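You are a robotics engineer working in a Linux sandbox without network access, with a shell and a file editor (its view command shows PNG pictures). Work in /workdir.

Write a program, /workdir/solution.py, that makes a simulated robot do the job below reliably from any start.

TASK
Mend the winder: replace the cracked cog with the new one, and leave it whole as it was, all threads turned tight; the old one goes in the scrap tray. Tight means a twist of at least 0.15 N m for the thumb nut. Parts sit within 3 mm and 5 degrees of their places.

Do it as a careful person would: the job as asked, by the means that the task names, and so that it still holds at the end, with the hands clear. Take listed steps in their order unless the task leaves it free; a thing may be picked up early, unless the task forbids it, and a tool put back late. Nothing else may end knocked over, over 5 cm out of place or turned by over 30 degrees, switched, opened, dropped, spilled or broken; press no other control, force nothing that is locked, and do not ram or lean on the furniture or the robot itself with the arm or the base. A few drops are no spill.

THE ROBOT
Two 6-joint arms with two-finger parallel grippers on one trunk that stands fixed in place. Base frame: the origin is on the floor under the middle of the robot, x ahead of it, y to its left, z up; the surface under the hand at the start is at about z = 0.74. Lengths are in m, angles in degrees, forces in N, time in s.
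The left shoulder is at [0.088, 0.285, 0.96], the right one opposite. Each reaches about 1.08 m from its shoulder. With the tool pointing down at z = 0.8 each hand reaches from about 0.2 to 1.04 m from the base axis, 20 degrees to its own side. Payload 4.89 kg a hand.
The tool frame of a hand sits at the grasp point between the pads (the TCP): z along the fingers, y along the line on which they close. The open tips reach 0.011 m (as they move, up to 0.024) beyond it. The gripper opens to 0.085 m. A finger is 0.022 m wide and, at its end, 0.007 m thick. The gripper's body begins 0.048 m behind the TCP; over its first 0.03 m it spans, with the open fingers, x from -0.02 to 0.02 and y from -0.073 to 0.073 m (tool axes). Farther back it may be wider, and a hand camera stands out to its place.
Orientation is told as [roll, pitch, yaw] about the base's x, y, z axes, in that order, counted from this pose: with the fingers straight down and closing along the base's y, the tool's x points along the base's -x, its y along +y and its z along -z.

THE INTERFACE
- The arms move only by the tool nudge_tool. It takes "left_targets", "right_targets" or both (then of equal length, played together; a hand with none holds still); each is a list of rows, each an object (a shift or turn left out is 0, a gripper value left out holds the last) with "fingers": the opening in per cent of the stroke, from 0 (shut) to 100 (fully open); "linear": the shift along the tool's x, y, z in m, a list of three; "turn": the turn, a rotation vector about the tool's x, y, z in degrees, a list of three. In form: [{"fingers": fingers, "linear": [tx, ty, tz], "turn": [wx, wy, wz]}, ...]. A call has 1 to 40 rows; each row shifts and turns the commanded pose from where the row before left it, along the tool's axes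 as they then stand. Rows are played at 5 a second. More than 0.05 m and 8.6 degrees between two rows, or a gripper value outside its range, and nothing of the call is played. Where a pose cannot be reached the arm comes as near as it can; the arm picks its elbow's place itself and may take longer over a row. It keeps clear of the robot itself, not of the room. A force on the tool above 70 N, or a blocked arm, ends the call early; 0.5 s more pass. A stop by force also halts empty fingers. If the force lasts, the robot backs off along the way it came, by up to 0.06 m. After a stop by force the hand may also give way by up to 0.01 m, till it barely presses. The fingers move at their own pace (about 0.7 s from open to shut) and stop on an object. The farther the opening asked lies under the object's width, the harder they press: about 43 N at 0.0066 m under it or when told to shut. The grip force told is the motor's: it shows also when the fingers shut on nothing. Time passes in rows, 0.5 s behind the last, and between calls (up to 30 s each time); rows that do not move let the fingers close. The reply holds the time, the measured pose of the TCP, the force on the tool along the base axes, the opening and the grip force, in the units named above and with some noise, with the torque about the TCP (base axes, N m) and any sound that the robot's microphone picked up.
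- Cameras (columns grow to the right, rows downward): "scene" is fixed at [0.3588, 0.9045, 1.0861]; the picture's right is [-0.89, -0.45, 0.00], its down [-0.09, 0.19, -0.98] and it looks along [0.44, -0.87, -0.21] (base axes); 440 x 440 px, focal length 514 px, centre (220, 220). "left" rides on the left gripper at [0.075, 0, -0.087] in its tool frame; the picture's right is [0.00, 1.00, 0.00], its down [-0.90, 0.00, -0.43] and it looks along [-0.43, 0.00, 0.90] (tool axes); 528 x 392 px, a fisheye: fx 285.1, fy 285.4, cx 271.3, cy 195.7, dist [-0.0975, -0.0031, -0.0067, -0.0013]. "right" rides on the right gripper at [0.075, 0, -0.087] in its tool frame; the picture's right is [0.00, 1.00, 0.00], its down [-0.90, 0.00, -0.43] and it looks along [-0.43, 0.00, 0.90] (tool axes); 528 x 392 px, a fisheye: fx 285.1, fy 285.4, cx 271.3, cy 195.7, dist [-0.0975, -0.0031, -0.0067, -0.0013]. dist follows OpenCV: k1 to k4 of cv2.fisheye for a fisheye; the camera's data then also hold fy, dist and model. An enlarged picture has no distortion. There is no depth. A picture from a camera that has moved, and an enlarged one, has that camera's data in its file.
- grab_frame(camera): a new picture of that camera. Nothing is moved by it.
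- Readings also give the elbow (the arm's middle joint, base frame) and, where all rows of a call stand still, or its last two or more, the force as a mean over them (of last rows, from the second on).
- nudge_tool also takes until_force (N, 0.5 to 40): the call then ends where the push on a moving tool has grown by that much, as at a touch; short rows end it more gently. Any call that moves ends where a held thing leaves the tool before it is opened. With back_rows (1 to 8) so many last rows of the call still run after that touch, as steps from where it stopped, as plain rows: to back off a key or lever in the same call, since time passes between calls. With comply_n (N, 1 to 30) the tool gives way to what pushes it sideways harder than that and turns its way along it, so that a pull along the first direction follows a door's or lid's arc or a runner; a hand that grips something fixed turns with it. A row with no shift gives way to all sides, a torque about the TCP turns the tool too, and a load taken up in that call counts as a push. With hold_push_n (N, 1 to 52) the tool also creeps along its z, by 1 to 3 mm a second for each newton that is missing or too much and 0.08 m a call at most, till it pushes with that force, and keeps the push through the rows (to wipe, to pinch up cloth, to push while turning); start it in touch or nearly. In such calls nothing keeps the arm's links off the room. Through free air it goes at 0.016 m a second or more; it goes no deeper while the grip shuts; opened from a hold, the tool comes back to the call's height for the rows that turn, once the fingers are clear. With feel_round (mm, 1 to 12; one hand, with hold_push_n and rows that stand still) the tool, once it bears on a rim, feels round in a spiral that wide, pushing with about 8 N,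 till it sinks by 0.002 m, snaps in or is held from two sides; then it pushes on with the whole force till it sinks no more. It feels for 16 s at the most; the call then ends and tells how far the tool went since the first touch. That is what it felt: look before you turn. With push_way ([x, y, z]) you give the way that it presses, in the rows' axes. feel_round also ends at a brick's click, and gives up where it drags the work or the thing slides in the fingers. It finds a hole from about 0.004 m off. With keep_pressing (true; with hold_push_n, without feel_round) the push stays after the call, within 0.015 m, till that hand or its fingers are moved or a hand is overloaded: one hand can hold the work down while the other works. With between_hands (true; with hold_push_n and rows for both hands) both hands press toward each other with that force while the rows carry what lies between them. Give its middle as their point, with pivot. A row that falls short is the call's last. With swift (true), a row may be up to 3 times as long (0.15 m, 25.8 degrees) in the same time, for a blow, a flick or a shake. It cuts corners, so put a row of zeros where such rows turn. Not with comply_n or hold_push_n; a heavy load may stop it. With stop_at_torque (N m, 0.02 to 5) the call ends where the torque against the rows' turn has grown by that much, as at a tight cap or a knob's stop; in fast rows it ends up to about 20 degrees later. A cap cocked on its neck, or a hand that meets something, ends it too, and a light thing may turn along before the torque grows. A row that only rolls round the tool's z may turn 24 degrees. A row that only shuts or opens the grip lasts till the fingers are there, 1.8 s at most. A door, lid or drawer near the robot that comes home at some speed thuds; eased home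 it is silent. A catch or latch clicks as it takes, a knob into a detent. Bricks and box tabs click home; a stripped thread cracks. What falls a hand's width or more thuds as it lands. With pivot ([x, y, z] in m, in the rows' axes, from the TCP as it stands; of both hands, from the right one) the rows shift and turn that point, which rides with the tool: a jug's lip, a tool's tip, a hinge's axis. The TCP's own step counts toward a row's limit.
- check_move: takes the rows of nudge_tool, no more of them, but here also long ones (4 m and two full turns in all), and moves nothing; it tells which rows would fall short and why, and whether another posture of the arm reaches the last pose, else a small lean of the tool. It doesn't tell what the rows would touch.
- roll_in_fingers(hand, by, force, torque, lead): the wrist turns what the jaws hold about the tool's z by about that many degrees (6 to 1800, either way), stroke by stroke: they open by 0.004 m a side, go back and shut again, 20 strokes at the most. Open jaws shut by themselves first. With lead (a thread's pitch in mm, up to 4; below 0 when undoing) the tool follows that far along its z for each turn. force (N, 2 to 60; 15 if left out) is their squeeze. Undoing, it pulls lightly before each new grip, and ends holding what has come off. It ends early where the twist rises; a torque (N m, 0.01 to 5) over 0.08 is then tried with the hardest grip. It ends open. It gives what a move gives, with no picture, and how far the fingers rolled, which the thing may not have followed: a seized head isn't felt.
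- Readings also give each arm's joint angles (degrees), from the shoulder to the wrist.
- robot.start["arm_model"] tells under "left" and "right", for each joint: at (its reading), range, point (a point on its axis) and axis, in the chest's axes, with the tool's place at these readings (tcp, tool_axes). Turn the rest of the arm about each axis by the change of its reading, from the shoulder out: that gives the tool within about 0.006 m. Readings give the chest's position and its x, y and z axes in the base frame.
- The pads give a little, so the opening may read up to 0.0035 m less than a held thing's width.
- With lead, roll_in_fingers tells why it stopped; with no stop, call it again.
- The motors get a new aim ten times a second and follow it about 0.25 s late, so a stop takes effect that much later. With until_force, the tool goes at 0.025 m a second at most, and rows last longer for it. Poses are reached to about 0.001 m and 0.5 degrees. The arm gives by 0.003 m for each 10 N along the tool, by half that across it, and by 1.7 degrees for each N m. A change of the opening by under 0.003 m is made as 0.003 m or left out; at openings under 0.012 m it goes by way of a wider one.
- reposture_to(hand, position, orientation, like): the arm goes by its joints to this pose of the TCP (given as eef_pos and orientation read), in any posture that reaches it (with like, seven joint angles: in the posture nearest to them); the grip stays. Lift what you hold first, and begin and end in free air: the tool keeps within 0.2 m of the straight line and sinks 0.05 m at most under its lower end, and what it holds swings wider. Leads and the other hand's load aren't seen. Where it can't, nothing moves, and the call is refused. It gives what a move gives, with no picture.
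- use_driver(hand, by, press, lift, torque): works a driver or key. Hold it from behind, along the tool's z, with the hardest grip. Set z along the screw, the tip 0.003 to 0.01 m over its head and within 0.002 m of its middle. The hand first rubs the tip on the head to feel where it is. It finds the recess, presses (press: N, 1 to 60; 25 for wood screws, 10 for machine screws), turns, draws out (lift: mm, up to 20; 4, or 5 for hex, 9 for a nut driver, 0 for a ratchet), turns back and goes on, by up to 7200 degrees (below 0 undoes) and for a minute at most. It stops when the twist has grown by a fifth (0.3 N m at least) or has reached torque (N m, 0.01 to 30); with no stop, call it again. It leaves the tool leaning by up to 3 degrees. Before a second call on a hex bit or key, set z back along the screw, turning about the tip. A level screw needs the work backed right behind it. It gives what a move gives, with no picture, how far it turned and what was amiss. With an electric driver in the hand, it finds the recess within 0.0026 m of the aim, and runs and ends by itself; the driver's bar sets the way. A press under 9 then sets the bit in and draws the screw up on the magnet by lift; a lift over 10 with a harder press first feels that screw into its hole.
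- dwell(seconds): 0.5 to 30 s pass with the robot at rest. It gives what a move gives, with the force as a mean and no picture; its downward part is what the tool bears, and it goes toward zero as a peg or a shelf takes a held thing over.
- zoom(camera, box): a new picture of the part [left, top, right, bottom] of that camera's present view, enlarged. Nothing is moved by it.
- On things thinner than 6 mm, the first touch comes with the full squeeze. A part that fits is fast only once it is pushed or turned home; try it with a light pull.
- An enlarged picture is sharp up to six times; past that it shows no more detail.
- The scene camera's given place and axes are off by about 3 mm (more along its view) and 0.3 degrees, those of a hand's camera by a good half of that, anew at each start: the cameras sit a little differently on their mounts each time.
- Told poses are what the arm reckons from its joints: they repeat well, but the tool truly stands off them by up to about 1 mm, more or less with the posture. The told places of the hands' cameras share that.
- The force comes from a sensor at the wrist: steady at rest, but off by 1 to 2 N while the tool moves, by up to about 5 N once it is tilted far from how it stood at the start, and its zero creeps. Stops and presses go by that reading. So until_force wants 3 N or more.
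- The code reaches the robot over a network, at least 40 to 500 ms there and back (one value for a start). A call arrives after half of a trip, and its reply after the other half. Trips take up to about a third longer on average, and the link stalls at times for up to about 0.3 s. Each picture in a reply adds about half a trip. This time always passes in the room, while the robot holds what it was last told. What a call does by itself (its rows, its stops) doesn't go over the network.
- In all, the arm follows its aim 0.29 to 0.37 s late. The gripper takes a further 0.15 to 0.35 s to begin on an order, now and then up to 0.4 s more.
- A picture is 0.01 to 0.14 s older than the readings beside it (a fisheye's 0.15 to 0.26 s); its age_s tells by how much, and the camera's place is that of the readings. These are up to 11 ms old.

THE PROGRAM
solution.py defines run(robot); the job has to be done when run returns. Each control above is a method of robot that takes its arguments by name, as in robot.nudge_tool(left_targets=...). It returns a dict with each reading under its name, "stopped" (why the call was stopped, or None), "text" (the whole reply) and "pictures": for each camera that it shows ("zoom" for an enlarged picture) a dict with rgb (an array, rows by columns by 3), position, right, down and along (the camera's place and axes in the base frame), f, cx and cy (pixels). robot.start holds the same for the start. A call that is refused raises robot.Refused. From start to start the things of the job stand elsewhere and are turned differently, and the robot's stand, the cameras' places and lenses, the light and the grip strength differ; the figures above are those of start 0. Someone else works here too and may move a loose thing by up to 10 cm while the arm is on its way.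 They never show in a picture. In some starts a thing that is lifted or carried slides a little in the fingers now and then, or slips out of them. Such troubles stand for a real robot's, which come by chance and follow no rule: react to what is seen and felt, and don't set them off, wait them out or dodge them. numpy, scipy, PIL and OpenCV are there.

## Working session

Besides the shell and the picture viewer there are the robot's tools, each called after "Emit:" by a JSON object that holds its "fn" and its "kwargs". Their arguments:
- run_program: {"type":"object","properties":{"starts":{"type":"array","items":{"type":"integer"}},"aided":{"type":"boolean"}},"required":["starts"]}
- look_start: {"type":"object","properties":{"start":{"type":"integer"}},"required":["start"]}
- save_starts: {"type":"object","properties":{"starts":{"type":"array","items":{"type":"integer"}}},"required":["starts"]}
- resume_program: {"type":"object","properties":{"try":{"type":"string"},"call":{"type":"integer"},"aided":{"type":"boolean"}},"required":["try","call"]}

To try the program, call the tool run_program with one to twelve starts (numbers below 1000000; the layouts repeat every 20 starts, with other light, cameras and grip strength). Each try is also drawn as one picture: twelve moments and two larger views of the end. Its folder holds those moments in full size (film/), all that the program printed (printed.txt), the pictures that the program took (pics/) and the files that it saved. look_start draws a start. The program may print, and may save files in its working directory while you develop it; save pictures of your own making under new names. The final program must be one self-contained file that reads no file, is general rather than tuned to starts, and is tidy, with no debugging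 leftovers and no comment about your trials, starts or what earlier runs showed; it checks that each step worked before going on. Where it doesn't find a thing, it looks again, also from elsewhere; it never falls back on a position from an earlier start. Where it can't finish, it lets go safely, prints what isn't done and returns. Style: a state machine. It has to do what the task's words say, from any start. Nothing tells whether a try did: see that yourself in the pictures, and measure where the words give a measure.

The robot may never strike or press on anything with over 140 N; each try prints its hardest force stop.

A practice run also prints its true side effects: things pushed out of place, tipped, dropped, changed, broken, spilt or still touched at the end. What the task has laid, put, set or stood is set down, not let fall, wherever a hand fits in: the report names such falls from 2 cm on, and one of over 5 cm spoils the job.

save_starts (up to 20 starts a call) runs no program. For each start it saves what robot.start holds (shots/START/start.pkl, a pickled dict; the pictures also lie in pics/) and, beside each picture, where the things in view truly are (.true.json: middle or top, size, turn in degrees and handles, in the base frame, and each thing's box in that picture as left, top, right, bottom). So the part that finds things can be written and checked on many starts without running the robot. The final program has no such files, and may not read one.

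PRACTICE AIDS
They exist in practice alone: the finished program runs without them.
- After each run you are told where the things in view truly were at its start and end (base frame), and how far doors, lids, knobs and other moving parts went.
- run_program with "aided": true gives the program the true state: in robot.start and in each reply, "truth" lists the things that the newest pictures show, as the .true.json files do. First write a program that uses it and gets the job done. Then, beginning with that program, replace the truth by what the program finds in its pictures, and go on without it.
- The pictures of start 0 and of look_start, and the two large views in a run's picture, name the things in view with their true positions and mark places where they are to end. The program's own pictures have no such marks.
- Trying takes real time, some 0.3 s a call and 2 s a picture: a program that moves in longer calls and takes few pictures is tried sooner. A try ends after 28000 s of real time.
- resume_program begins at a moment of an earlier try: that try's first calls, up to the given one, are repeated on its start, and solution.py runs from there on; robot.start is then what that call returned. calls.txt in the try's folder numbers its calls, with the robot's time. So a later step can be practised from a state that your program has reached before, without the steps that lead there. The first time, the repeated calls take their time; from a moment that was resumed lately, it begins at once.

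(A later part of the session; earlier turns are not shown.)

```bash
cd /workdir; cat dev/src/e_arm.py dev/src/f_bench.py
```

```text
# ---------------------------------------------------------------- the arms

def lean_and_yaw(T):
    """A tool's orientation: its lean from straight down (about x and y) and its yaw, in degrees."""
    lean = unit(np.cross(-UP, T[:3, 2])) * (180 - tilt_of(T))
    return np.append(lean[:2], yaw_of(pose(turn=-lean) @ T))


def tool_path(A, B, step, turn_step):
    """Poses after A up to B, along which the wrist does not wind up."""
    a, b = (np.concatenate([T[:3, 3], lean_and_yaw(T)]) for T in (A, B))
    change = b - a
    count = int(max(norm(change[:3]) / step, (norm(change[3:5]) + abs(change[5])) / turn_step) + 0.999)
    return [pose(c[:3], (*c[3:5], 0)) @ hand_down((0, 0, 0), c[5]) for c in np.linspace(a, b, max(count, 1) + 1)[1:]]


class Chain:
    """The joints of an arm, to tell where it can put the tool."""

    def __init__(self, start, side):
        model = {key: np.array(value) for key, value in start["arm_model"][side].items()}
        moving = model["range"][:, 1] > model["range"][:, 0]
        chest, tool = pose(start["chest position"]), pose(model["tcp"])
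        chest[:3, :3], tool[:3, :3] = np.transpose(start["chest axes"]), model["tool_axes"].T
        self.limits = model["range"][moving] - model["at"][moving, None] + [14, -14]
        self.points, self.axes = apply(chest, model["point"][moving]), model["axis"][moving] @ chest[:3, :3].T
        self.tool = chest @ tool

    def forward(self, turns):
        T, points, axes = np.eye(4), [], []
        for turn, point, axis in zip(turns, self.points, self.axes):
            points.append(apply(T, point))
            axes.append(T[:3, :3] @ axis)
            T = T @ turned(np.eye(4), turn * axis, point)
        return T @ self.tool, np.array(points), np.array(axes)

    def links(self, goal):
        """Points along the forearm and wrist with the tool at the goal, or None if that is out of reach."""
        turns = np.zeros(len(self.points))
        for target in tool_path(self.tool, goal, 0.1, 25) + 7 * [goal]:
            T, points, axes = self.forward(turns)
            error = np.concatenate([target[:3, 3] - T[:3, 3], 0.2 * np.radians(turn_between(T, target))])
            slope = np.hstack([np.cross(axes, T[:3, 3] - points), 0.2 * axes])
            turns += np.clip(np.degrees(np.linalg.solve(slope @ slope.T + 2e-4 * np.eye(6), slope @ error)), -30, 30)
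        if norm(error) < 2 * MM and ((self.limits[:, 0] < turns) & (turns < self.limits[:, 1])).all():
            return segments(points[2:5], 0.03)[:, :3]
        return None


class Arm:
    """An arm with its gripper and camera.  `aim` is the pose that its rows go on from."""

    def __init__(self, robot, side):
        self.robot, self.side = robot, side
        self.read(robot.start)
        self.aim = self.tool
        self.chain = Chain(robot.start, side)
        self.lens = View(robot.start["pictures"][side])
        self.camera = inverse(self.tool) @ self.lens.told
        self.mount = np.eye(4)
        self.held = self.in_hand = self.grip_width = None

    def read(self, reply):
        position, orientation, self.force, self.moment, self.opening = (
            np.array(reply[f"{self.side}_{key}"]) for key in ("eef_pos", "orientation", "force", "moment", "grip_width"))
        self.tool = pose(position, Rotation.from_euler("xyz", orientation, degrees=True).as_rotvec(degrees=True))
        self.tool = self.tool @ hand_down((0, 0, 0))
        self.stopped, self.text = reply["stopped"], reply["text"]

    def play(self, rows, **options):
        """Play the rows; tells whether they ran to their end."""
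        for first in range(0, len(rows), 40):
            self.read(self.robot.nudge_tool(**{f"{self.side}_targets": rows[first:first + 40]}, **options))
            if self.stopped:
                self.aim = self.tool
            if self.held:
                self.held.T = self.tool @ self.in_hand
                if self.opening < self.grip_width - 4 * MM or "left the tool" in self.text:
                    raise Dropped(f"the {self.held.name} slipped out of the fingers")
            if self.stopped:
                return False
        return True

    def rows(self, path, step, turn_step=8.0):
        """The rows that take the aim along a path."""
        rows = []
        for goal in path:
            for target in tool_path(self.aim, goal, step, turn_step):
                change = inverse(self.aim) @ target
                linear, turn = change[:3, 3].round(4), turn_between(np.eye(4), change).round(1)
                rows.append({"linear": linear.tolist(), "turn": turn.tolist()})
                self.aim = self.aim @ pose(linear, turn)
        return rows

    def move(self, path, step=0.02, opening=None):
        """Move through free air and come to rest."""
        rows = self.rows(path, step) + [{}]
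        if opening is not None:
            rows[0]["fingers"] = self.per_cent(opening)
        if not self.play(rows):
            raise Trouble(f"the {self.side} arm was stopped on its way")
        self.aim = blend(self.aim, self.tool, 0.5)

    def settle(self, goal):
        """Move to a pose nearby and take out what the arm is off."""
        for _ in range(4):
            self.move([goal], step=0.01)
            if norm(self.tool[:3, 3] - goal[:3, 3]) < 0.5 * MM:
                break

    def probe(self, goal, force, step=2 * MM):
        """Move to the goal unless the tool meets this force; tells whether it got there."""
        return self.play(self.rows([goal], step, 2.0), until_force=force)

    def along(self, distance):
        """The aim, shifted in the direction in which the fingers point."""
        return self.aim @ pose(distance * UP)

    def roll(self, yaw, advance, opening, step=22.5, **options):
        """Set the fingers, then turn about the upright tool's z to this yaw while going along it."""
        angle = yaw_of(self.aim) - yaw
        count = int(abs(angle) / step + 0.95) or 1
        turn, depths = round(angle / count, 1), np.linspace(0, advance, count + 1).round(4)
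        self.aim = self.aim @ pose(depths[-1] * UP, count * turn * UP)
        rows = [{"linear": [0, 0, depth], "turn": [0, 0, float(turn)]} for depth in np.diff(depths).round(4).tolist()]
        return self.play([{"fingers": self.per_cent(opening)}] + rows, **options)

    def tug(self):
        """Pull lightly; tells whether what the fingers are shut on is held fast."""
        start = shifted(self.aim, (self.tool - self.aim)[2, 3] * UP)
        self.play(self.rows([shifted(start, 3 * MM * UP)], MM) + [{}])
        fast = self.tool[2, 3] - start[2, 3] < 1.7 * MM
        if fast:
            self.play(self.rows([start], 3 * MM))
        return fast

    def rest(self):
        """Stand still so that force and moment are read as means."""
        self.play([{}] * 3)

    @staticmethod
    def per_cent(opening):
        return min(round(float(opening) / 0.00085), 100)

    def set_fingers(self, opening):
        self.held = None
        self.play([{"fingers": self.per_cent(opening)}])

    def grips(self, pinch):
        return abs(self.opening - pinch.width * MM) < 4 * MM

    def hold(self, part, in_hand):
        self.held, self.in_hand, self.grip_width = part, in_hand, self.opening

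    def look(self, point=None, size=None):
        """A wide picture, or an enlarged one of what lies within `size` of a point."""
        if point is None:
            picture = self.robot.grab_frame(camera=self.side)["pictures"][self.side]
        else:
            self.lens.T = self.tool @ self.camera @ self.mount
            half = int(np.clip(size / self.lens.pixel_size(point), 33, 150))
            u, v = np.clip(self.lens.project(point), half, np.array(self.lens.rgb.shape[1::-1]) - half).astype(int).tolist()
            picture = self.robot.zoom(camera=self.side, box=[u - half, v - half, u + half, v + half])["pictures"]["zoom"]
        return View(picture, self.mount, Body("gripper", gripper_shape(round(float(self.opening), 3), False), self.tool))

    def route(self, goal, scene):
        """Poses from the aim to the goal or above it that clear the scene; a load is kept low."""
        clearance = 0.011 if self.held else 0.03
        terrain = Terrain([body for body in scene if body is not self.held], clearance + 2 * MM)
        points = gripper_shape(round(float(self.opening), 2) if self.held else 0.06).points
        if self.held:
            points = np.vstack([points, apply(self.in_hand, self.held.shape.points)])
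        path = [self.aim] + tool_path(self.aim, goal, clearance + 4 * MM, 8)
        line = np.array([T[2, 3] for T in path])
        floor = line + [terrain.depth(apply(T, points)) + clearance for T in path]
        floor[[0, -1]] = np.maximum(floor, line)[[0, -1]]
        steps = np.arange(len(path))
        heights = (floor - 0.025 * np.maximum(abs(steps[:, None] - steps) - 1, 0)).max(1)
        if not self.held:
            heights = np.maximum(heights, line)
        return [shifted(T, (height - z) * UP) for T, height, z in zip(path, heights, line)]

    def travel(self, goal, scene, opening=None, land=True):
        """Go over the scene to the goal, or without `land` only as far down as is safe for anything."""
        self.move(self.route(goal, scene) + land * [goal], 0.02 if self.held else 0.045, opening)

    def reaches(self, goal, scene):
        """Whether the arm can put the tool there with its links clear of the scene."""
        links = self.chain.links(goal)
        return links is not None and links[:, 2].min() > TABLE_Z + 0.08 and all(
            body.distance(links).min() > 0.07 for body in scene if body is not self.held)


# ---------------------------------------------------------------- what stands on the table

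SHOWN_WIDE, SHOWN_CLOSE = 0.3, 0.45  # share of a thing's edges that pictures must show for it to count as seen
STEEPEST = 56  # degrees by which the tool may lean


@dataclass
class Grasp:
    pinch: Pinch
    T: np.ndarray  # the tool in the part's frame
    upright: bool  # the tool points along the part's z, so that the part can be fitted this way

    @property
    def opening(self):
        return (self.pinch.width + 20) * MM


def grasps(part, yaw):
    """The ways to take a part as it lies, the best first."""
    axis, found = part.T[:3, 2], []
    for rank, pinch in enumerate(part.kind.pinches):
        if pinch.along_x:
            sides = [part.T[:3, 0]]
        elif tilt_of(part.T) > 20:
            sides = [unit(np.cross(UP, axis))]
        else:
            sides = [unit(np.cross(axis, upright((0, 0, 0), angle)[:3, 0])) for angle in range(0, 180, 30)]
        slants = [0] if part.seated else [0, 25, -25, 40, -40, 47, -47, 55, -55]
        for side, sign, slant, share in product(sides, (1, -1), slants, (1, 0.65, 0.35)):
            T = pose(apply(part.T, np.array(pinch.point) * MM))
            T[:3, :3] = np.column_stack([np.cross(axis, sign * side), sign * side, -axis])
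            T = T @ pose(turn=(0, slant, 0)) @ pose((share * pinch.depth * MM - finger_tip(pinch.width * MM)) * UP)
            *lean, tool_yaw = lean_and_yaw(T)
            if norm(lean) < STEEPEST and abs(tool_yaw) < 140:
                cost = 30 * rank + 60 * bool(slant) + abs(slant) + norm(lean) + abs(tool_yaw - yaw) / 6 - 60 * share
                found.append((cost, Grasp(pinch, inverse(part.T) @ T, rank == 0 and slant == 0 and share > 0.5)))
    return [grasp for _, grasp in sorted(found, key=lambda entry: entry[0])]


class Bench:
    """The things on the table, as far as they are known."""

    def __init__(self):
        self.base, self.gear = Body("base", BASE), Body("gear", GEAR, pose((0, GEAR_Y * MM, 24 * MM)))
        self.tray, self.leaflet = Body("tray", TRAY), Body("leaflet", LEAFLET)
        self.parts = {part.name: part for part in (
            Part("crank", CRANKS, GEAR_Y, 55), Part("core", CORES, COG_Y, 54),
            Part("left nut", NUTS, STUD_Y, 45), Part("right nut", NUTS, -STUD_Y, 45), Part("cover", COVERS, 0, 36),
            Part("old cog", OLD_COGS, COG_Y, 24), Part("new cog", NEW_COGS, COG_Y, 24, seated=False))}
        self.scene = []
        self.off_table = np.zeros(Terrain.SIZE, bool)

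    @property
    def winder(self):
        return [self.base, self.gear] + [part for part in self.parts.values() if part.seated]

    def others(self, *bodies):
        return [body for body in self.scene if body not in bodies]

    def seat(self, part):
        return self.base.T @ part.seat

    def misplaced(self, part):
        """By how much (m, degrees) the part is off its seat."""
        off = inverse(self.seat(part)) @ part.T
        return norm(off[:3, 3]), max(tilt_of(off), abs(yaw_of(off)) * (part.shape.period == 360))

    def in_tray(self, part):
        place = apply(inverse(self.tray.T), part.middle)
        return abs(place[:2]).max() < 0.045 and place[2] < 0.035

    # ------------------------------------------------------------ seeing

    def find(self, bodies, views):
        """Look for bodies that stand on the table; tells whether the wide pictures show them."""
        scene, before, best = self.others(*bodies), bodies[0].T, []
        search = find_leaflet if bodies[0] is self.leaflet else find_standing
        for T in search(bodies, views, scene):
            carry(bodies, T)
            sweep(views, bodies, scene, 8 * MM)
            best.append((fit(views, bodies, scene, [8, 8, 0, 0, 0, 5], reaches=(6, 4, 3, 2, 1.5)), bodies[0].T))
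        share, T = max(best, key=lambda entry: entry[0], default=(0, before))
        carry(bodies, T if share > SHOWN_WIDE else before)
        if share > SHOWN_WIDE:
            self.scene = scene + bodies
        return share > SHOWN_WIDE

    def map_table(self, views):
        """Mark the places that show neither bare table nor a known thing."""
        cells = np.dstack(np.mgrid[:Terrain.SIZE[0], :Terrain.SIZE[1]]) * Terrain.CELL + Terrain.CORNER
        places, votes = np.dstack([cells, np.full(Terrain.SIZE, TABLE_Z)]), 0
        for view in views:
            _, saturation, value, usable = view.colours()
            vote = np.where((saturation < 0.33) & (value > 0.3), 1, -1) * (usable & ~view.silhouette(self.scene))
            votes = votes + sample(vote.astype(np.float32), view.project(places))
        marked = cv2.morphologyEx((votes < 0).astype(np.uint8), cv2.MORPH_OPEN, np.ones((9, 9)))
        self.off_table = cv2.dilate(marked, np.ones((21, 21))) > 0

    def refresh(self, view):
        """Follow the things in a wide picture that are no longer where they were."""
        for bodies in [self.winder] + [[body] for body in self.others(*self.winder, self.leaflet)]:
            if view.sees(bodies[0].middle[None], self.others(*bodies), border=40)[0]:
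                before = bodies[0].T
                share = fit([view], bodies, self.scene, [2, 2, 0, 0, 0, 1], reaches=(3, 2, 1.5))
                carry(bodies, before)
                if share < SHOWN_WIDE:
                    self.find(bodies, [view])

    def measure(self, bodies, views, span=5 * MM):
        """Refine the place of bodies from close pictures; tells whether these show them."""
        before = bodies[0].T
        yaws = {0: [0], 15: np.arange(-7.5, 7, 2.5)}.get(bodies[0].shape.period, [0] if len(bodies) > 1 else [-3, 0, 3])
        sweep(views, bodies, self.scene, span, yaws)
        seen = fit(views, bodies, self.scene, [2, 2, 0, 0, 0, 3 * bool(bodies[0].shape.period)]) > SHOWN_CLOSE
        if not seen:
            carry(bodies, before)
        return seen

    def measure_grip(self, arm, grasp, views):
        """Find how the held part sits in the fingers; tells whether the pictures show it."""
        part, axes, tries = arm.held, arm.tool[:3, :3], []
        pivot, spin = apply(part.T, np.array(grasp.pinch.point) * MM), 3 * bool(part.shape.period)
        believed = part.T
        for slid, drop in ((0, 0), (-5, 1), (5, 1), (-11, 2), (11, 2), (0, 4)):
            part.T = shifted(turned(believed, slid * axes[:, 1], pivot), -drop * MM * UP)
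            freedom = [2, 0.5, 2, 0.4, 4, spin] if drop else [1.5, 0.5, 0.3, 0.3, 0.4, spin]
            sweep(views, [part], self.scene, 3 * MM)
            tries.append((fit(views, [part], self.scene, freedom, axes) - 0.06 * bool(drop), part.T))
            if tries[0][0] > 0.85:
                break
        share, T = max(tries, key=lambda entry: entry[0])
        part.T = T if share > SHOWN_CLOSE else believed
        arm.in_hand = inverse(arm.tool) @ part.T
        return share > SHOWN_CLOSE

    # ------------------------------------------------------------ choosing grasps and places

    def has_room(self, part, T, grasp, tool):
        """Whether the fingers at the tool pose can open and draw back from the part at T without touching."""
        around = np.vstack([body.points for body in self.others(part)])
        around, own = around[norm(around - tool[:3, 3]) < 0.33], apply(T, part.shape.points)
        for opening, back in ((grasp.pinch.width * MM, 0), *product([grasp.opening], (0, 0.015, 0.04))):
            gripper = Body("gripper", gripper_shape(round(opening, 3)), tool @ pose(-back * UP))
            if (gripper.points[:, 2].min() < TABLE_Z + 0.8 * MM or gripper.distance(around).min(initial=1) < MM
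                    or gripper.distance(own).min() < (MM if opening == grasp.opening else -2 * MM)):
                return False
        return True

    def grasp(self, arm, part, upright_only=False):
        """The best way in which this arm can take the part, or None."""
        for grasp in grasps(part, -90 if part.seated and part.kind is NUTS else part.kind.yaw):
            tool = part.T @ grasp.T
            if (grasp.upright or not upright_only) and self.has_room(part, part.T, grasp, tool) and all(
                    arm.reaches(T, self.others(part)) for T in (tool, shifted(tool, 0.08 * UP))):
                return grasp
        return None

    def stances(self, arm):
        """Upright orientations for the held part, each with the yaw that the wrist has to make for it."""
        spun = [upright((0, 0, 0), yaw_of(arm.held.T) + yaw) for yaw in range(0, 360, 30)]
        yaws = [lean_and_yaw(T @ inverse(arm.in_hand))[2] for T in spun]
        return [(abs(yaw - lean_and_yaw(arm.aim)[2]), T) for T, yaw in zip(spun, yaws) if abs(yaw) < 140]

    def can_stand(self, arm, grasp, T):
        tool = T @ inverse(arm.in_hand)
        return self.has_room(arm.held, T, grasp, tool) and all(
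            arm.reaches(shifted(tool, lift * UP), self.scene) for lift in (0, 0.08))

    def tray_place(self, arm, grasp):
        """The pose in which this arm can stand the held part in the tray, or None."""
        places = [shifted(T, apply(self.tray.T, 4 * MM * UP)) for _, T in sorted(self.stances(arm), key=lambda e: e[0])]
        return next((T for T in places[:5] if self.can_stand(arm, grasp, T)), None)

    def free_place(self, arm, grasp, wish, taker):
        """A pose on the bare table near `wish` for the held part, where the arm `taker` can get it; or None."""
        part = arm.held
        terrain, footprint = Terrain(self.others(part), 0.036), part.shape.points[::5] * [1, 1, 0]
        spots = apply(self.base.T, np.array([*product(np.arange(-0.18, 0.07, 0.015), np.arange(-0.45, 0.45, 0.015), [0])]))
        stances = self.stances(arm)
        costs = norm((spots - wish)[:, None, :2]) + [0.001 * effort for effort, _ in stances]
        for spot, stance in zip(*np.unravel_index(np.argsort(costs, axis=None), costs.shape)):
            T = shifted(stances[stance][1], spots[spot])
            points = apply(T, footprint)
            if (terrain.depth(points) < MM and not self.off_table[Terrain.cells(points)].any()
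                    and taker.reaches(hand_down(spots[spot] + 0.13 * UP), []) and self.can_stand(arm, grasp, T)):
                return T
        return None
```

```bash
cd /workdir; cat dev/src/z_dev.py dev/build.py dev/vis.py dev/last.sh
```

```text
# ================================================================ DEV HOOKS
import json, pickle, time, traceback, base64, zlib
np.set_printoptions(precision=2, suppress=True, linewidth=220)
_log = open("log.txt", "w")
def log(*a): print(*a, file=_log, flush=True)
DEV = dict(calls=0, t=0, pic=0, truth={}, job=None)
OPTS = {}
#OPTS#
class Proxy:
    def __init__(s, r): s._r = r; s.start = r.start; s.Refused = r.Refused
    def __getattr__(s, n):
        f = getattr(s._r, n)
        def g(**k):
            r = f(**k); DEV["calls"] += 1; DEV["t"] = r.get("t", DEV["t"])
            if r.get("truth"): DEV["truth"] = r["truth"]
            return r
        return g
def ptxt(T): return f"({T[0,3]*1e3:.1f},{T[1,3]*1e3:.1f},{T[2,3]*1e3:.1f}) yaw {yaw_of(T):.1f} tilt {tilt_of(T):.1f}"
def wrapm(cls, name, after):
    f = getattr(cls, name)
    def g(self, *a, **k):
        t = time.process_time(); r = f(self, *a, **k); after(self, r, time.process_time() - t, *a, **k); return r
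    g.__name__ = name; setattr(cls, name, g)
def _play(s, r, dt, rows, **o):
    ex = " | ".join(l for l in s.text.split("\n") if l.startswith(("heard", "the left", "the right")))
    if o or s.stopped or ex or OPTS.get("verbose") or len(rows) in (4, 5):
        e = (s.tool - s.aim)[:3, 3] * 1e3
        log(f"      play#{DEV['calls']} {len(rows)} {o or ''} tool {s.tool[:3,3]*1e3} yaw {lean_and_yaw(s.tool)[2]:.1f} e {e} F {s.force} M {s.moment} w {s.opening*1e3:.1f}", (s.stopped or "")[:18], (s.stopped or "")[30:60], ex[:90])
wrapm(Arm, "play", _play)
def _look(s, v, dt, point=None, size=None):
    DEV["pic"] += 1; v.tag = f"p{DEV['pic']:03d}"
    j = DEV["job"]
    d = {k: x for k, x in v.__dict__.items() if k in ("told", "T", "focal", "centre", "dist")}
    cv2.imwrite(v.tag + ".png", v.rgb[:, :, ::-1])
    pickle.dump(dict(view=d, tool=s.tool, w=float(s.opening), side=s.side, truth=DEV["truth"], state=DEV.get("state"), held=s.held and s.held.name, scene={b.name: (b.T, getattr(b, "seated", None)) for b in j.bench.scene}), open(v.tag + ".pkl", "wb"))
wrapm(Arm, "look", _look)
_fit = fit
def fit(views, bodies, scene, freedom, *a, **k):
    T0 = bodies[0].T; r = _fit(views, bodies, scene, freedom, *a, **k); DEV.setdefault("shares", []).append(round(float(r), 2)); return r
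def shares(): r = DEV.get("shares", []); DEV["shares"] = []; return r
def tags(vs): return ",".join(v.tag for v in vs)
wrapm(Bench, "measure", lambda s, r, dt, b, v, *a: log(f"    measure {b[0].name} {tags(v)} {r} {shares()} {ptxt(b[0].T)} {dt:.1f}s"))
wrapm(Bench, "find", lambda s, r, dt, b, v, *a: log(f"    find {b[0].name} {tags(v)} {r} {shares()} {ptxt(b[0].T)} {dt:.1f}s"))
wrapm(Bench, "refresh", lambda s, r, dt, v: log(f"    refresh {v.tag} {shares()} {dt:.1f}s"))
wrapm(Bench, "measure_grip", lambda s, r, dt, arm, g, v: log(f"    grip {tags(v)} {r} {shares()} off {ptxt(g.T @ arm.in_hand)} {dt:.1f}s"))
wrapm(Bench, "grasp", lambda s, r, dt, arm, p, u=False: log(f"    grasp {arm.side} {u}", r and (r.pinch.point, r.upright, lean_and_yaw(p.T @ r.T)), f"{dt:.1f}s"))
wrapm(Bench, "free_place", lambda s, r, dt, *a: log(f"    place", r is not None and ptxt(inverse(s.base.T) @ r), f"{dt:.1f}s"))
wrapm(Arm, "tug", lambda s, r, dt: log("    tug", r))
def snapshot(j):
    b = j.bench
    arms = {a.side: dict(aim=a.aim, mount=a.mount, held=a.held and a.held.name, in_hand=a.in_hand, grip_width=a.grip_width) for a in (j.left, j.right)}
    return dict(arms=arms, arm=j.arm.side, steps=list(j.steps), task=j.task, part=j.part and j.part.name, tries=j.tries, calls=DEV["calls"],
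                grasp=j.grasp and (j.part.kind.pinches.index(j.grasp.pinch) if j.grasp.pinch in j.part.kind.pinches else 0, j.grasp.T, j.grasp.upright), off=zlib.compress(b.off_table.tobytes()),
                scene=[(x.name, x.T, getattr(x, "seat", None), getattr(x, "seated", None)) for x in b.scene], start=DEV["start"])
def restore(j, d):
    b = j.bench; allb = {x.name: x for x in [b.base, b.gear, b.tray, b.leaflet, *b.parts.values()]}
    b.scene = []
    for n, T, seat, seated in d["scene"]:
        x = allb[n]; x.T = T; b.scene.append(x)
        if seat is not None: x.seat, x.seated = seat, seated
    b.off_table = np.frombuffer(zlib.decompress(d["off"]), bool).reshape(Terrain.SIZE)
    for a in (j.left, j.right):
        e = d["arms"][a.side]; a.aim, a.mount, a.in_hand, a.grip_width = e["aim"], e["mount"], e["in_hand"], e["grip_width"]; a.held = e["held"] and allb[e["held"]]; a.tool = a.aim
    j.arm = getattr(j, d["arm"]); j.steps, j.task, j.tries = d["steps"], d["task"], d["tries"]; j.part = d["part"] and allb[d["part"]]
    if d["grasp"]: j.grasp = Grasp(j.part.kind.pinches[d["grasp"][0]], *d["grasp"][1:])
    DEV["calls"] = d["calls"]
def _jobrun(self):
    DEV["job"] = self; state = self.survey; snaps = {}
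    if "resume" in OPTS:
        restore(self, OPTS["resume"]); state = getattr(self, OPTS["resume"]["state"]); self.arm.rest()
    while state:
        DEV["state"] = state.__name__
        log(f"[#{DEV['calls']} t{DEV['t']:.0f}] {state.__name__} {self.task} {self.part and self.part.name} {self.arm.side} tries {self.tries}")
        snaps[DEV["calls"]] = dict(snapshot(self), state=state.__name__); pickle.dump(snaps, open("snaps.pkl", "wb"))
        try:
            h = OPTS.get("hook") and OPTS["hook"](self, state.__name__)
            if h == "stop": return
            state = h or state()
        except Dropped as e:
            log("   DROPPED", e, ptxt(self.part.T)); state = self.recover
    log("FINISHED", f"t{DEV['t']:.0f}")
Job.run = _jobrun
_run = run
def run(robot):
    p = Proxy(robot)
    if "resume" in OPTS: p.start = OPTS["resume"]["start"]
    DEV["start"] = {k: x for k, x in p.start.items() if k not in ("pictures", "truth")}
    DEV["start"]["pictures"] = {c: dict(p.start["pictures"][c], rgb=np.zeros((392, 528, 0), np.uint8)) for c in ("left", "right")}
    try: _run(p)
    except Exception:
        log(traceback.format_exc()); print(traceback.format_exc()[-600:])
"""build.py [final] [opts=file.py] [resume=rundir:call]"""
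import sys,glob,pickle,base64,zlib
args=dict(a.split('=') if '=' in a else (a,1) for a in sys.argv[1:])
src=''.join(open(f).read() for f in sorted(glob.glob('/workdir/dev/src/[a-y]_*.py')))
if 'final' not in args:
    o=''
    if 'resume' in args:
        d,c=args['resume'].split(':'); snap=pickle.load(open(f'/workdir/runs/{d}/snaps.pkl','rb'))[int(c)]
        o+='OPTS["resume"]=pickle.loads(zlib.decompress(base64.b64decode("%s")))\n'%base64.b64encode(zlib.compress(pickle.dumps(snap))).decode()
        print('resume state',snap['state'],snap['part'])
    if 'opts' in args: o+=open(args['opts']).read()
    src+=open('/workdir/dev/src/z_dev.py').read().replace('#OPTS#',o)
open('/workdir/solution.py','w').write(src); compile(src,'solution.py','exec'); print(len(src.split('\n')),'lines')
import json,glob,sys,os,pickle
import numpy as np,cv2
def source(names='abc'):
    return ''.join(open(f).read() for f in sorted(glob.glob('/workdir/dev/src/[%s]_*.py'%names)))
def load(f):
    f=f[:-4] if f.endswith('.png') else f
    p=json.load(open(f+'.json')); p['rgb']=cv2.imread(f+'.png')[:,:,::-1]; return p
def draw(S,view,bodies,scene,name,sc=1):
    im=cv2.resize(view.rgb[:,:,::-1],None,fx=sc,fy=sc,interpolation=cv2.INTER_CUBIC).copy()
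    P,n=S['visible_edges'](view,bodies,scene,most=5000)
    for (u,v),k in zip((view.project(P)+.5)*sc-.5,n):
        cv2.circle(im,(int(u*16),int(v*16)),14,(255,0,255),-1,cv2.LINE_AA,4)
    if name: cv2.imwrite(name,im)
    return im
def tool_of(p):
    from scipy.spatial.transform import Rotation
    T=np.eye(4); T[:3,:3]=Rotation.from_euler('xyz',p['ori'],degrees=True).as_matrix()@np.diag([-1,1,-1]); T[:3,3]=p['pos']; return T
def mkview(S,f,M=np.eye(4)):
    p=load(f); v=S['View'](p,M,S['Body']('g',S['gripper_shape'](round(p['w'],3),False),tool_of(p))); v.truth=p.get('truth'); return v
def true_bodies(S,s):
    tr=json.load(open(f'/workdir/out/sv{s}/truth.json')); up=S['upright']; Body=S['Body']
    W=up([*tr['gear cover']['centre'][:2],0.74])
    def B(n,sh,y,z): return Body(n,sh,W@S['pose']([0,y*1e-3,z*1e-3]))
    bs=[B('base',S['BASE'],0,0),B('gear',S['GEAR'],30,24),B('old',S['cog_shape']('yellow'),-48.4,24),B('cover',S['COVER'],0,36),B('n1',S['NUT'],106.5,45),B('n2',S['NUT'],-106.5,45),B('core',S['CORE'],-48.4,54),B('crank',S['CRANK'],30,55)]
    bs.append(Body('new',S['cog_shape']('white'),up([*tr['cog']['centre'][:2],0.74],tr['cog']['yaw']+90)))
    bs.append(Body('tray',S['TRAY'],up([*tr['scrap tray']['centre'][:2],0.74],tr['scrap tray']['yaw'])))
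    return {b.name:b for b in bs},tr
ls -d /workdir/runs/* | sort -t/ -k4 -n | tail -${1:-1}
```

```bash
cd /workdir; cat runs/019_start3/log.txt | cut -c1-190 | awk 'NR>150' | head -210
```

```text
      play#230 7 {'until_force': 6} tool [750.3  12.5 783.6] yaw 0.4 e [-0.4  -0.11 -0.36] F [ 0.  -0.2  1.2] M [0.02 0.01 0.02] w 38.5   
[#232 t448] lift fit new cog left tries 1
      play#233 4 {'until_force': 8} tool [750.3  12.7 795.7] yaw 0.4 e [-0.21  0.14 -0.23] F [ 0.1 -0.7 -0.2] M [ 0.1   0.03 -0.01] w 17.8   
[#233 t449] deliver fit new cog left tries 1
[#233 t449] fit_part fit new cog left tries 1
    measure base p049,p050 True [0.65] (749.9,261.5,740.0) yaw -0.2 tilt 0.0 0.4s
    grip p050 True [0.63, 0.65, 0.64, 0.43, 0.38, 0.69] off (-0.4,-0.0,0.1) yaw -1.5 tilt 0.1 0.3s
[#238 t457] insert fit new cog left tries 2
      play#239 16 {'until_force': 5} tool [749.4 212.4 807.8] yaw -0.0 e [-0.25 -0.32  0.92] F [ 0.1 -0.2  2.7] M [0.02 0.02 0.  ] w 17.8   
      play#240 25 {'until_force': 8.0} tool [749.3 212.4 807.8] yaw -0.0 e [0. 0. 0.] F [ 0.  -0.2  1.6] M [0.01 0.01 0.02] w 17.8 stopped in row 5 ( the force on the tool changed  
[#242 t465] check_seat fit new cog left tries 2
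    measure base p051,p052 True [0.57] (749.5,261.5,740.0) yaw -0.2 tilt 0.0 0.4s
    measure new cog p052 True [0.88] (749.5,213.2,764.0) yaw 0.9 tilt 0.0 0.1s
[#244 t465] step_done fit new cog left tries 2
[#244 t465] next_step fit new cog left tries 2
[#244 t465] locate fit cover left tries 0
    grasp left True ((0, 0, 4.5), True, array([  0.  ,  -0.  , -90.16])) 0.1s
    refresh p053 [0.88, 0.81] 0.1s
    measure cover p054 True [0.91] (750.1,546.0,740.0) yaw -0.2 tilt 0.0 0.1s
[#248 t473] take fit cover left tries 1
      play#250 4 {'until_force': 6} tool [750.1 545.8 763. ] yaw -90.0 e [-0.04 -0.14 -0.25] F [ 0.7 -0.1  0.9] M [-0.01  0.11  0.01] w 68.4   
[#252 t479] lift fit cover left tries 1
      play#253 4 {'until_force': 8} tool [750.2 545.7 775.2] yaw -90.2 e [ 0.08 -0.15  0.08] F [-0.1  0.  -0.8] M [-0.02 -0.01  0.  ] w 48.1   
[#253 t481] deliver fit cover left tries 1
[#253 t481] fit_part fit cover left tries 1
    measure base p055,p056 True [0.74] (750.1,260.8,740.0) yaw -0.0 tilt 0.0 0.3s
    grip p056 True [0.89] off (0.4,-0.5,-0.5) yaw 0.0 tilt 0.1 0.1s
[#261 t493] insert fit cover left tries 2
      play#262 18 {'until_force': 5} tool [749.9 261.3 799.4] yaw -89.7 e [0.21 0.01 0.63] F [-0.3 -0.2  1.2] M [ 0.14 -0.02  0.02] w 48.1   
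      play#263 25 {'until_force': 8.0} tool [749.9 261.3 799.1] yaw -89.7 e [0. 0. 0.] F [-0.5 -0.3  2. ] M [0.31 0.   0.03] w 48.1 stopped in row 5 ( the force on the tool changed  
[#265 t501] check_seat fit cover left tries 2
    measure base p057,p058 True [0.61] (750.0,260.6,740.0) yaw -0.2 tilt 0.0 0.4s
    measure cover p058 True [0.96] (750.0,261.2,776.0) yaw 0.3 tilt 0.0 0.1s
[#267 t501] step_done fit cover left tries 2
[#267 t501] next_step fit cover left tries 2
[#267 t501] locate fit right nut left tries 0
    grasp left True ((0, 0, 6), True, array([  0.,  -0., 120.])) 0.2s
    refresh p059 [0.67, 0.56, 0.83, 0.66] 0.1s
    measure right nut p060 True [0.92] (631.0,126.9,740.0) yaw 179.9 tilt 0.0 0.2s
[#271 t513] take fit right nut left tries 1
      play#274 4 {'until_force': 6} tool [631.4 126.9 765.6] yaw 120.1 e [ 0.42 -0.07 -0.43] F [ 0.1 -0.3  0.8] M [0.02 0.03 0.  ] w 44.0   
[#279 t522] lift fit right nut left tries 1
      play#280 4 {'until_force': 8} tool [631.  126.9 778.1] yaw 119.6 e [0.24 0.14 0.27] F [ 0.  -0.1 -0.3] M [0.   0.03 0.  ] w 23.3   
[#280 t524] deliver fit right nut left tries 1
[#280 t524] fit_part fit right nut left tries 1
    measure base p061,p062 True [0.66] (749.0,261.0,740.0) yaw 0.0 tilt 0.0 0.5s
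    grip p062 True [0.78, 0.79, 0.76, 0.7, 0.43, 0.77] off (1.1,-0.3,-0.3) yaw -0.0 tilt 0.1 0.3s
[#288 t534] start_thread fit right nut left tries 2
      play#289 9 {'until_force': 3.5} tool [749.6 153.9 816.8] yaw 89.7 e [0. 0. 0.] F [ 0.3 -0.1  0.9] M [0.03 0.05 0.01] w 23.3 stopped in row 8 ( the force on the tool changed  
      play#290 24 {'stop_at_torque': 0.2} tool [749.5 154.8 816. ] yaw -89.9 e [ 1.51 -1.    1.42] F [ 4.3 -2.   1.8] M [ 0.08 -0.13  0.03] w 23.3   
    tug True
[#292 t544] screw fit right nut left tries 2
      play#297 9 {'stop_at_torque': 0.15} tool [747.9 154.4 815.9] yaw -89.9 e [-1.22 -0.27  0.  ] F [-3.8  1.5  0.3] M [0.18 0.09 0.04] w 23.3   
      play#299 9 {'stop_at_torque': 0.15} tool [747.9 154.5 815.1] yaw -89.7 e [-1.22 -0.17 -0.3 ] F [-2.9 -1.1  0.6] M [0.02 0.04 0.03] w 23.3   
      play#301 9 {'stop_at_torque': 0.15} tool [748.3 154.7 815.2] yaw -89.8 e [-0.82  0.03  0.3 ] F [-3.9 -1.2  0.8] M [0.   0.01 0.02] w 23.3   
      play#303 9 {'stop_at_torque': 0.15} tool [748.  154.9 814.6] yaw -90.2 e [-1.12  0.23  0.2 ] F [-4.4  1.5  1.3] M [0.16 0.09 0.02] w 23.3   
      play#305 9 {'stop_at_torque': 0.15} tool [747.9 154.7 814. ] yaw -90.0 e [-1.22  0.03  0.1 ] F [-4.6  1.4  1.2] M [0.21 0.03 0.03] w 23.3   
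      play#307 9 {'stop_at_torque': 0.15} tool [748.1 154.5 813.7] yaw -89.7 e [-1.02 -0.17  0.3 ] F [-3.3 -0.4  0.6] M [-0.04  0.03  0.03] w 23.3   
      play#309 9 {'stop_at_torque': 0.15} tool [748.  154.  812.9] yaw -90.1 e [-1.12 -0.67  0.  ] F [-3.2 -1.   0.7] M [0.02 0.09 0.03] w 23.3   
      play#311 9 {'stop_at_torque': 0.15} tool [747.8 154.6 812.5] yaw -90.0 e [-1.32 -0.06  0.1 ] F [-4.2  1.6  1.5] M [0.2  0.06 0.04] w 23.3   
      play#313 31 {'stop_at_torque': 0.15} tool [747.8 154.5 811.8] yaw -90.0 e [-1.32 -0.16 -0.1 ] F [-2.4 -1.4  0.1] M [-0.08  0.29  0.03] w 23.3   
      play#315 31 {'stop_at_torque': 0.15} tool [747.7 154.2 811.4] yaw -90.0 e [-1.42 -0.46  0.  ] F [-3.  -1.2  0.7] M [-0.02  0.28  0.03] w 23.3   
      play#317 31 {'stop_at_torque': 0.15} tool [747.7 154.2 811. ] yaw -89.7 e [-1.41 -0.46  0.1 ] F [-3.6 -1.   0.9] M [0.03 0.05 0.06] w 23.3   
      play#319 31 {'stop_at_torque': 0.15} tool [747.7 154.2 811.1] yaw 72.2 e [0. 0. 0.] F [-0.5  0.3  0.1] M [ 0.08 -0.02 -0.14] w 23.3 stopped in row 5 ( the torque grew by the amount  
      play#323 5  tool [747.6 154.2 811.3] yaw 28.3 e [-0.1  0.   0.2] F [-1.7  0.6  1.5] M [-0.12  0.02  0.06] w 23.3   
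      play#324 5  tool [747.6 154.2 811.3] yaw 26.4 e [-0.1  0.   0.2] F [ 0.7 -1.1  0.3] M [ 0.08 -0.09  0.02] w 23.3   
      play#325 5  tool [747.6 154.2 811.3] yaw 24.4 e [-0.1  0.   0.2] F [0.5 0.1 0.4] M [-0.06  0.02  0.1 ] w 23.3   
      play#326 5  tool [747.6 154.2 811.3] yaw 22.6 e [-0.1  0.   0.2] F [-0.3  0.2  1. ] M [ 0.13 -0.02  0.06] w 23.3   
      play#327 5  tool [747.6 154.2 811.3] yaw 20.7 e [-0.1  0.   0.2] F [ 0.3 -0.9  0.2] M [0.18 0.05 0.07] w 23.3   
      play#328 5  tool [747.6 154.2 811.3] yaw 18.5 e [-0.1  0.   0.2] F [-0.2 -0.9  0.4] M [-0.16 -0.04  0.16] w 23.3   
      play#329 5  tool [747.6 154.2 811.3] yaw 16.6 e [-0.1  0.   0.2] F [-0.5  0.1  0.3] M [-0.21  0.01  0.17] w 23.3   
      play#330 5  tool [747.6 154.2 811.3] yaw 14.8 e [-0.1  0.   0.2] F [-0.1  1.7  1.1] M [-0.11  0.09  0.22] w 23.3   
      play#331 5  tool [747.6 154.2 811.3] yaw 12.5 e [-0.1  0.   0.2] F [-1.5  0.1  1.4] M [-0.19  0.    0.19] w 23.3   
      play#332 5  tool [747.6 154.2 811.3] yaw 10.8 e [-0.1  0.   0.2] F [-1.2 -0.8  0.6] M [-0.15 -0.03  0.23] w 23.3   
[#334 t658] check_seat fit right nut left tries 2
    measure base p063,p064 True [0.7] (748.5,261.3,740.0) yaw -0.8 tilt 0.0 0.6s
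    measure right nut p064 True [0.94] (747.3,155.0,785.0) yaw -0.8 tilt 0.0 0.1s
[#336 t658] step_done fit right nut left tries 2
[#336 t658] next_step fit right nut left tries 2
[#336 t658] locate fit left nut left tries 0
    grasp left True ((0, 0, 6), True, array([ 0., -0., 90.])) 0.1s
    refresh p065 [0.74, 0.92] 0.1s
    measure left nut p066 True [0.93] (630.2,396.7,740.0) yaw 179.7 tilt 0.0 0.2s
[#340 t665] take fit left nut left tries 1
      play#342 4 {'until_force': 6} tool [630.7 395.9 765.8] yaw 89.7 e [ 0.48 -0.89 -0.17] F [-0.2  0.   1. ] M [-0.04  0.    0.03] w 44.4   
[#345 t672] lift fit left nut left tries 1
      play#346 4 {'until_force': 8} tool [630.1 397.1 777.7] yaw 90.2 e [-0.23  0.2  -0.19] F [-0.3 -0.3 -0.6] M [ 0.02 -0.02 -0.02] w 24.8   
[#346 t674] deliver fit left nut left tries 1
[#346 t674] fit_part fit left nut left tries 1
    measure base p067,p068 True [0.71] (748.0,261.0,740.0) yaw -0.8 tilt 0.0 0.4s
    grip p068 True [0.85, 0.87, 0.83, 0.9, 0.83, 0.89] off (0.6,0.3,-0.0) yaw -0.0 tilt 0.1 0.3s
[#352 t681] start_thread fit left nut left tries 2
      play#353 9 {'until_force': 3.5} tool [749.9 368.  817. ] yaw 90.2 e [0. 0. 0.] F [-0.6  0.   0.9] M [ 0.03 -0.05  0.02] w 24.8 stopped in row 8 ( the force on the tool changed  
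      play#354 24 {'stop_at_torque': 0.2} tool [750.  367.  816.4] yaw -89.9 e [ 1.25 -0.57  1.6 ] F [ 5.2 -1.1  2. ] M [ 0.07 -0.1   0.  ] w 24.8   
    tug True
[#356 t692] screw fit left nut left tries 2
      play#360 9 {'stop_at_torque': 0.15} tool [749.1 368.  816.3] yaw -90.1 e [-0.47  0.61  0.4 ] F [-1.5  2.3  0.3] M [ 0.04 -0.04  0.03] w 24.8   
      play#362 9 {'stop_at_torque': 0.15} tool [748.9 368.  815.9] yaw -89.9 e [-0.67  0.61  0.5 ] F [-1.4  2.   0.6] M [0.18 0.04 0.03] w 24.8   
      play#364 9 {'stop_at_torque': 0.15} tool [749.  368.3 815.1] yaw -90.1 e [-0.57  0.91  0.2 ] F [-2.4  2.1  0.6] M [0.14 0.06 0.02] w 24.8   
      play#366 9 {'stop_at_torque': 0.15} tool [748.9 368.3 814.3] yaw -90.0 e [-0.67  0.91 -0.1 ] F [-6.2  4.   0.3] M [ 0.17 -0.03  0.01] w 24.8   
      play#368 9 {'stop_at_torque': 0.15} tool [748.8 368.1 814.2] yaw -89.8 e [-0.77  0.71  0.3 ] F [-5.7  3.6  0.9] M [0.15 0.04 0.03] w 24.8   
      play#370 9 {'stop_at_torque': 0.15} tool [748.7 368.3 813.2] yaw -89.9 e [-0.87  0.92 -0.2 ] F [-4.8  3.8  1.1] M [0.15 0.02 0.02] w 24.8   
      play#372 9 {'stop_at_torque': 0.15} tool [748.7 368.2 812.9] yaw -90.0 e [-0.87  0.82  0.  ] F [-0.8  1.7  0.6] M [0.18 0.   0.03] w 24.4   
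      play#374 9 {'stop_at_torque': 0.15} tool [748.8 366.9 812.6] yaw -90.3 e [-0.77 -0.48  0.2 ] F [-4.1 -1.3  0.7] M [ 0.1  -0.03  0.04] w 23.3   
      play#376 31 {'stop_at_torque': 0.15} tool [748.6 368.2 812.2] yaw -89.9 e [-0.97  0.82  0.3 ] F [-2.2  2.1  0.2] M [0.2  0.03 0.02] w 23.3   
      play#378 31 {'stop_at_torque': 0.15} tool [748.6 368.4 811.5] yaw -90.1 e [-0.97  1.02  0.1 ] F [-2.8  3.8  0.6] M [0.24 0.02 0.03] w 23.3   
      play#380 31 {'stop_at_torque': 0.15} tool [748.8 368.6 811. ] yaw -90.0 e [-0.77  1.22  0.1 ] F [-2.4  4.1  0.9] M [0.17 0.1  0.02] w 23.3   
      play#382 31 {'stop_at_torque': 0.15} tool [748.2 366.9 810.9] yaw 57.5 e [0. 0. 0.] F [-0.2  0.2  0.5] M [-0.03  0.15 -0.13] w 23.3 stopped in row 7 ( the torque grew by the amount  
      play#386 5  tool [748.  367.2 811.1] yaw 28.8 e [-0.2  0.3  0.2] F [-1.   0.7  0.9] M [0.02 0.05 0.07] w 24.8   
      play#387 5  tool [748.  367.2 811.1] yaw 26.8 e [-0.2  0.3  0.2] F [-0.4 -0.2  0.7] M [-0.15 -0.07  0.05] w 24.8   
      play#388 5  tool [748.  367.2 811.1] yaw 24.8 e [-0.2  0.3  0.2] F [-0.4  0.8  0. ] M [0.06 0.05 0.04] w 24.8   
      play#389 5  tool [747.8 367.1 811.1] yaw 22.7 e [-0.4  0.2  0.2] F [-3.   2.9  1.6] M [-0.01  0.03  0.04] w 24.4   
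      play#390 5  tool [747.7 367.3 811.1] yaw 20.5 e [-0.5  0.4  0.2] F [-0.7  0.3  0.5] M [0.   0.02 0.  ] w 24.4   
      play#391 5  tool [747.7 367.2 811. ] yaw 18.6 e [-0.5  0.3  0.1] F [-3.7  2.8  0.7] M [ 0.01  0.06 -0.03] w 24.1   
      play#392 5  tool [747.8 367.2 811. ] yaw 16.5 e [-0.4  0.3  0.1] F [-1.4  3.   0.2] M [ 0.07  0.06 -0.04] w 24.1   
      play#393 5  tool [747.8 367.3 811.1] yaw 14.3 e [-0.4  0.4  0.2] F [-2.3  2.9  0.9] M [ 0.   -0.01 -0.08] w 23.7   
      play#394 5  tool [747.9 367.3 811.1] yaw 12.9 e [-0.3  0.4  0.2] F [-1.1  3.1  0.2] M [0.07 0.07 0.03] w 23.3   
      play#395 5  tool [747.9 367.4 811. ] yaw 10.9 e [-0.3  0.5  0.1] F [-3.2  2.4  1.4] M [-0.07 -0.01  0.08] w 23.3   
      play#396 5  tool [748.  367.4 811. ] yaw 9.0 e [-0.2  0.5  0.1] F [-3.1  2.9  1.6] M [-0.13 -0.03  0.11] w 23.3   
      play#397 5  tool [748.  367.4 811. ] yaw 6.9 e [-0.2  0.5  0.1] F [-2.7  1.8  1.1] M [0.22 0.01 0.1 ] w 23.3   
      play#398 5  tool [748.  367.5 811. ] yaw 5.0 e [-0.2  0.6  0.1] F [-2.1  2.7  0.2] M [ 0.2  -0.06  0.11] w 23.3   
      play#399 5  tool [748.  367.4 811. ] yaw 3.1 e [-0.2  0.5  0.1] F [-1.8  1.8  0.9] M [0.22 0.06 0.23] w 23.3   
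      play#400 5  tool [748.2 367.5 811. ] yaw 0.7 e [0.  0.6 0.1] F [0.6 3.6 0.5] M [0.26 0.02 0.14] w 23.3   
      play#401 5  tool [748.1 367.6 811. ] yaw -1.0 e [-0.1  0.7  0.1] F [-1.9  4.3  1.5] M [-0.12  0.09  0.19] w 23.3   
      play#402 5  tool [748.1 367.6 811. ] yaw -2.9 e [-0.1  0.7  0.1] F [-2.1  2.8  1.8] M [-0.15  0.08  0.24] w 23.3   
      play#403 5  tool [748.1 367.6 810.9] yaw -5.0 e [-0.1  0.7  0. ] F [-1.5  4.4  0.3] M [-0.12  0.06  0.28] w 23.3   
[#405 t817] check_seat fit left nut left tries 2
    measure base p069,p070 True [0.72] (747.8,261.7,740.0) yaw -0.7 tilt 0.0 0.7s
    measure left nut p070 True [0.98] (748.6,368.2,785.0) yaw -0.7 tilt 0.0 0.1s
[#407 t817] step_done fit left nut left tries 2
[#407 t817] next_step fit left nut left tries 2
[#407 t817] locate fit core left tries 0
    grasp left True ((0, 0, 54), True, array([ 0., -0.,  0.])) 0.2s
    refresh p071 [0.68, 0.59] 0.1s
    measure core p072 True [0.57] (564.1,141.7,740.0) yaw -111.4 tilt 0.0 0.2s
[#411 t824] take fit core left tries 1
      play#415 13 {'until_force': 6} tool [564.7 141.4 805.7] yaw 0.1 e [ 0.58 -0.28 -0.47] F [-0.6  0.1  0.5] M [-0.03 -0.06  0.01] w 53.3   
[#419 t836] lift fit core left tries 1
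      play#420 4 {'until_force': 8} tool [564.2 141.9 818.1] yaw 0.1 e [-0.04  0.12 -0.02] F [-0.5  0.  -0.4] M [-0.01 -0.07 -0.02] w 34.4   
[#420 t838] deliver fit core left tries 1
[#420 t838] fit_part fit core left tries 1
    measure base p073,p074 True [0.64] (748.2,261.4,740.0) yaw -0.6 tilt 0.0 0.8s
    grip p074 True [0.52, 0.51, 0.52, 0.45, 0.24, 0.5] off (-0.7,-0.1,0.0) yaw -0.0 tilt 0.5 0.7s
[#425 t847] insert fit core left tries 2
      play#426 9 {'until_force': 5} tool [747.2 211.9 860.4] yaw 0.1 e [ 0.32 -0.3   1.19] F [-0.8  0.   3.1] M [ 0.   -0.04  0.01] w 34.4   
      play#427 25 {'until_force': 8.0} tool [747.3 211.8 860.4] yaw 0.1 e [0. 0. 0.] F [-0.4 -0.1  2.4] M [ 0.02 -0.02  0.01] w 34.4 stopped in row 6 ( the force on the tool changed  
      play#429 5  tool [745.9 211.8 928.8] yaw 0.1 e [-0.92  0.24 -0.4 ] F [ 0.  -0.3 -0.3] M [0.04 0.01 0.  ] w 52.9   
[#429 t854] check_seat fit core left tries 2
    measure base p075,p076 True [0.63] (748.2,261.1,740.0) yaw -0.6 tilt 0.0 0.6s
    measure core p076 True [0.52] (747.8,212.8,794.0) yaw -0.6 tilt 0.0 0.1s
[#431 t854] step_done fit core left tries 2
[#431 t854] next_step fit core left tries 2
[#431 t854] locate fit crank left tries 0
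    grasp left True ((0, 0, 9), True, array([  0.  ,  -0.  , -89.62])) 0.2s
    refresh p077 [0.58, 0.53] 0.2s
    measure crank p078 True [0.85] (630.5,291.4,740.0) yaw 0.4 tilt 0.0 0.3s
[#435 t862] take fit crank left tries 1
      play#437 11 {'until_force': 6} tool [630.6 291.3 766.9] yaw -89.6 e [ 0.02 -0.07  0.03] F [-0.4  0.3  0.5] M [-0.07 -0.05  0.02] w 45.5   
[#439 t869] lift fit crank left tries 1
      play#440 4 {'until_force': 18} tool [630.6 291.5 779. ] yaw -89.6 e [-0.01  0.14  0.02] F [-0.3 -0.6 -0.4] M [ 0.05 -0.03 -0.01] w 25.9   
[#440 t871] deliver fit crank left tries 1
[#440 t871] fit_part fit crank left tries 1
    measure base p079,p080 True [0.78] (748.3,261.4,740.0) yaw -0.6 tilt 0.0 0.6s
    grip p080 True [0.72, 0.48, 0.54, 0.37, 0.53, 0.68] off (0.5,-0.1,-0.3) yaw 0.4 tilt 0.2 0.5s
[#448 t881] insert fit crank left tries 2
      play#449 8 {'until_force': 5} tool [748.  291.  823.5] yaw -91.1 e [0. 0. 0.] F [-0.5 -0.3  0.7] M [ 0.   -0.03  0.01] w 25.9 stopped in row 8 ( the force on the tool changed  
      play#450 25 {'until_force': 28} tool [748.7 290.9 822.2] yaw -91.1 e [0. 0. 0.] F [-1.1 -0.2  4.7] M [-0.02 -0.06  0.01] w 25.9 stopped in row 16   the force on the tool changed heard:
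      play#452 5  tool [748.5 291.4 882.9] yaw -91.1 e [-0.19  0.82 -0.4 ] F [-0.3 -0.3 -0.5] M [ 0.03 -0.01  0.  ] w 45.9   
[#452 t890] check_seat fit crank left tries 2
    measure base p081,p082 True [0.76] (747.9,261.3,740.0) yaw -0.7 tilt 0.0 0.5s
    measure crank p082 True [0.84] (748.5,290.8,795.0) yaw -0.8 tilt 0.0 0.1s
[#454 t890] step_done fit crank left tries 2
[#454 t890] next_step fit crank left tries 2
[#454 t890] inspect fit crank left tries 2
[#454 t890] finish fit crank left tries 2
FINISHED t897
```

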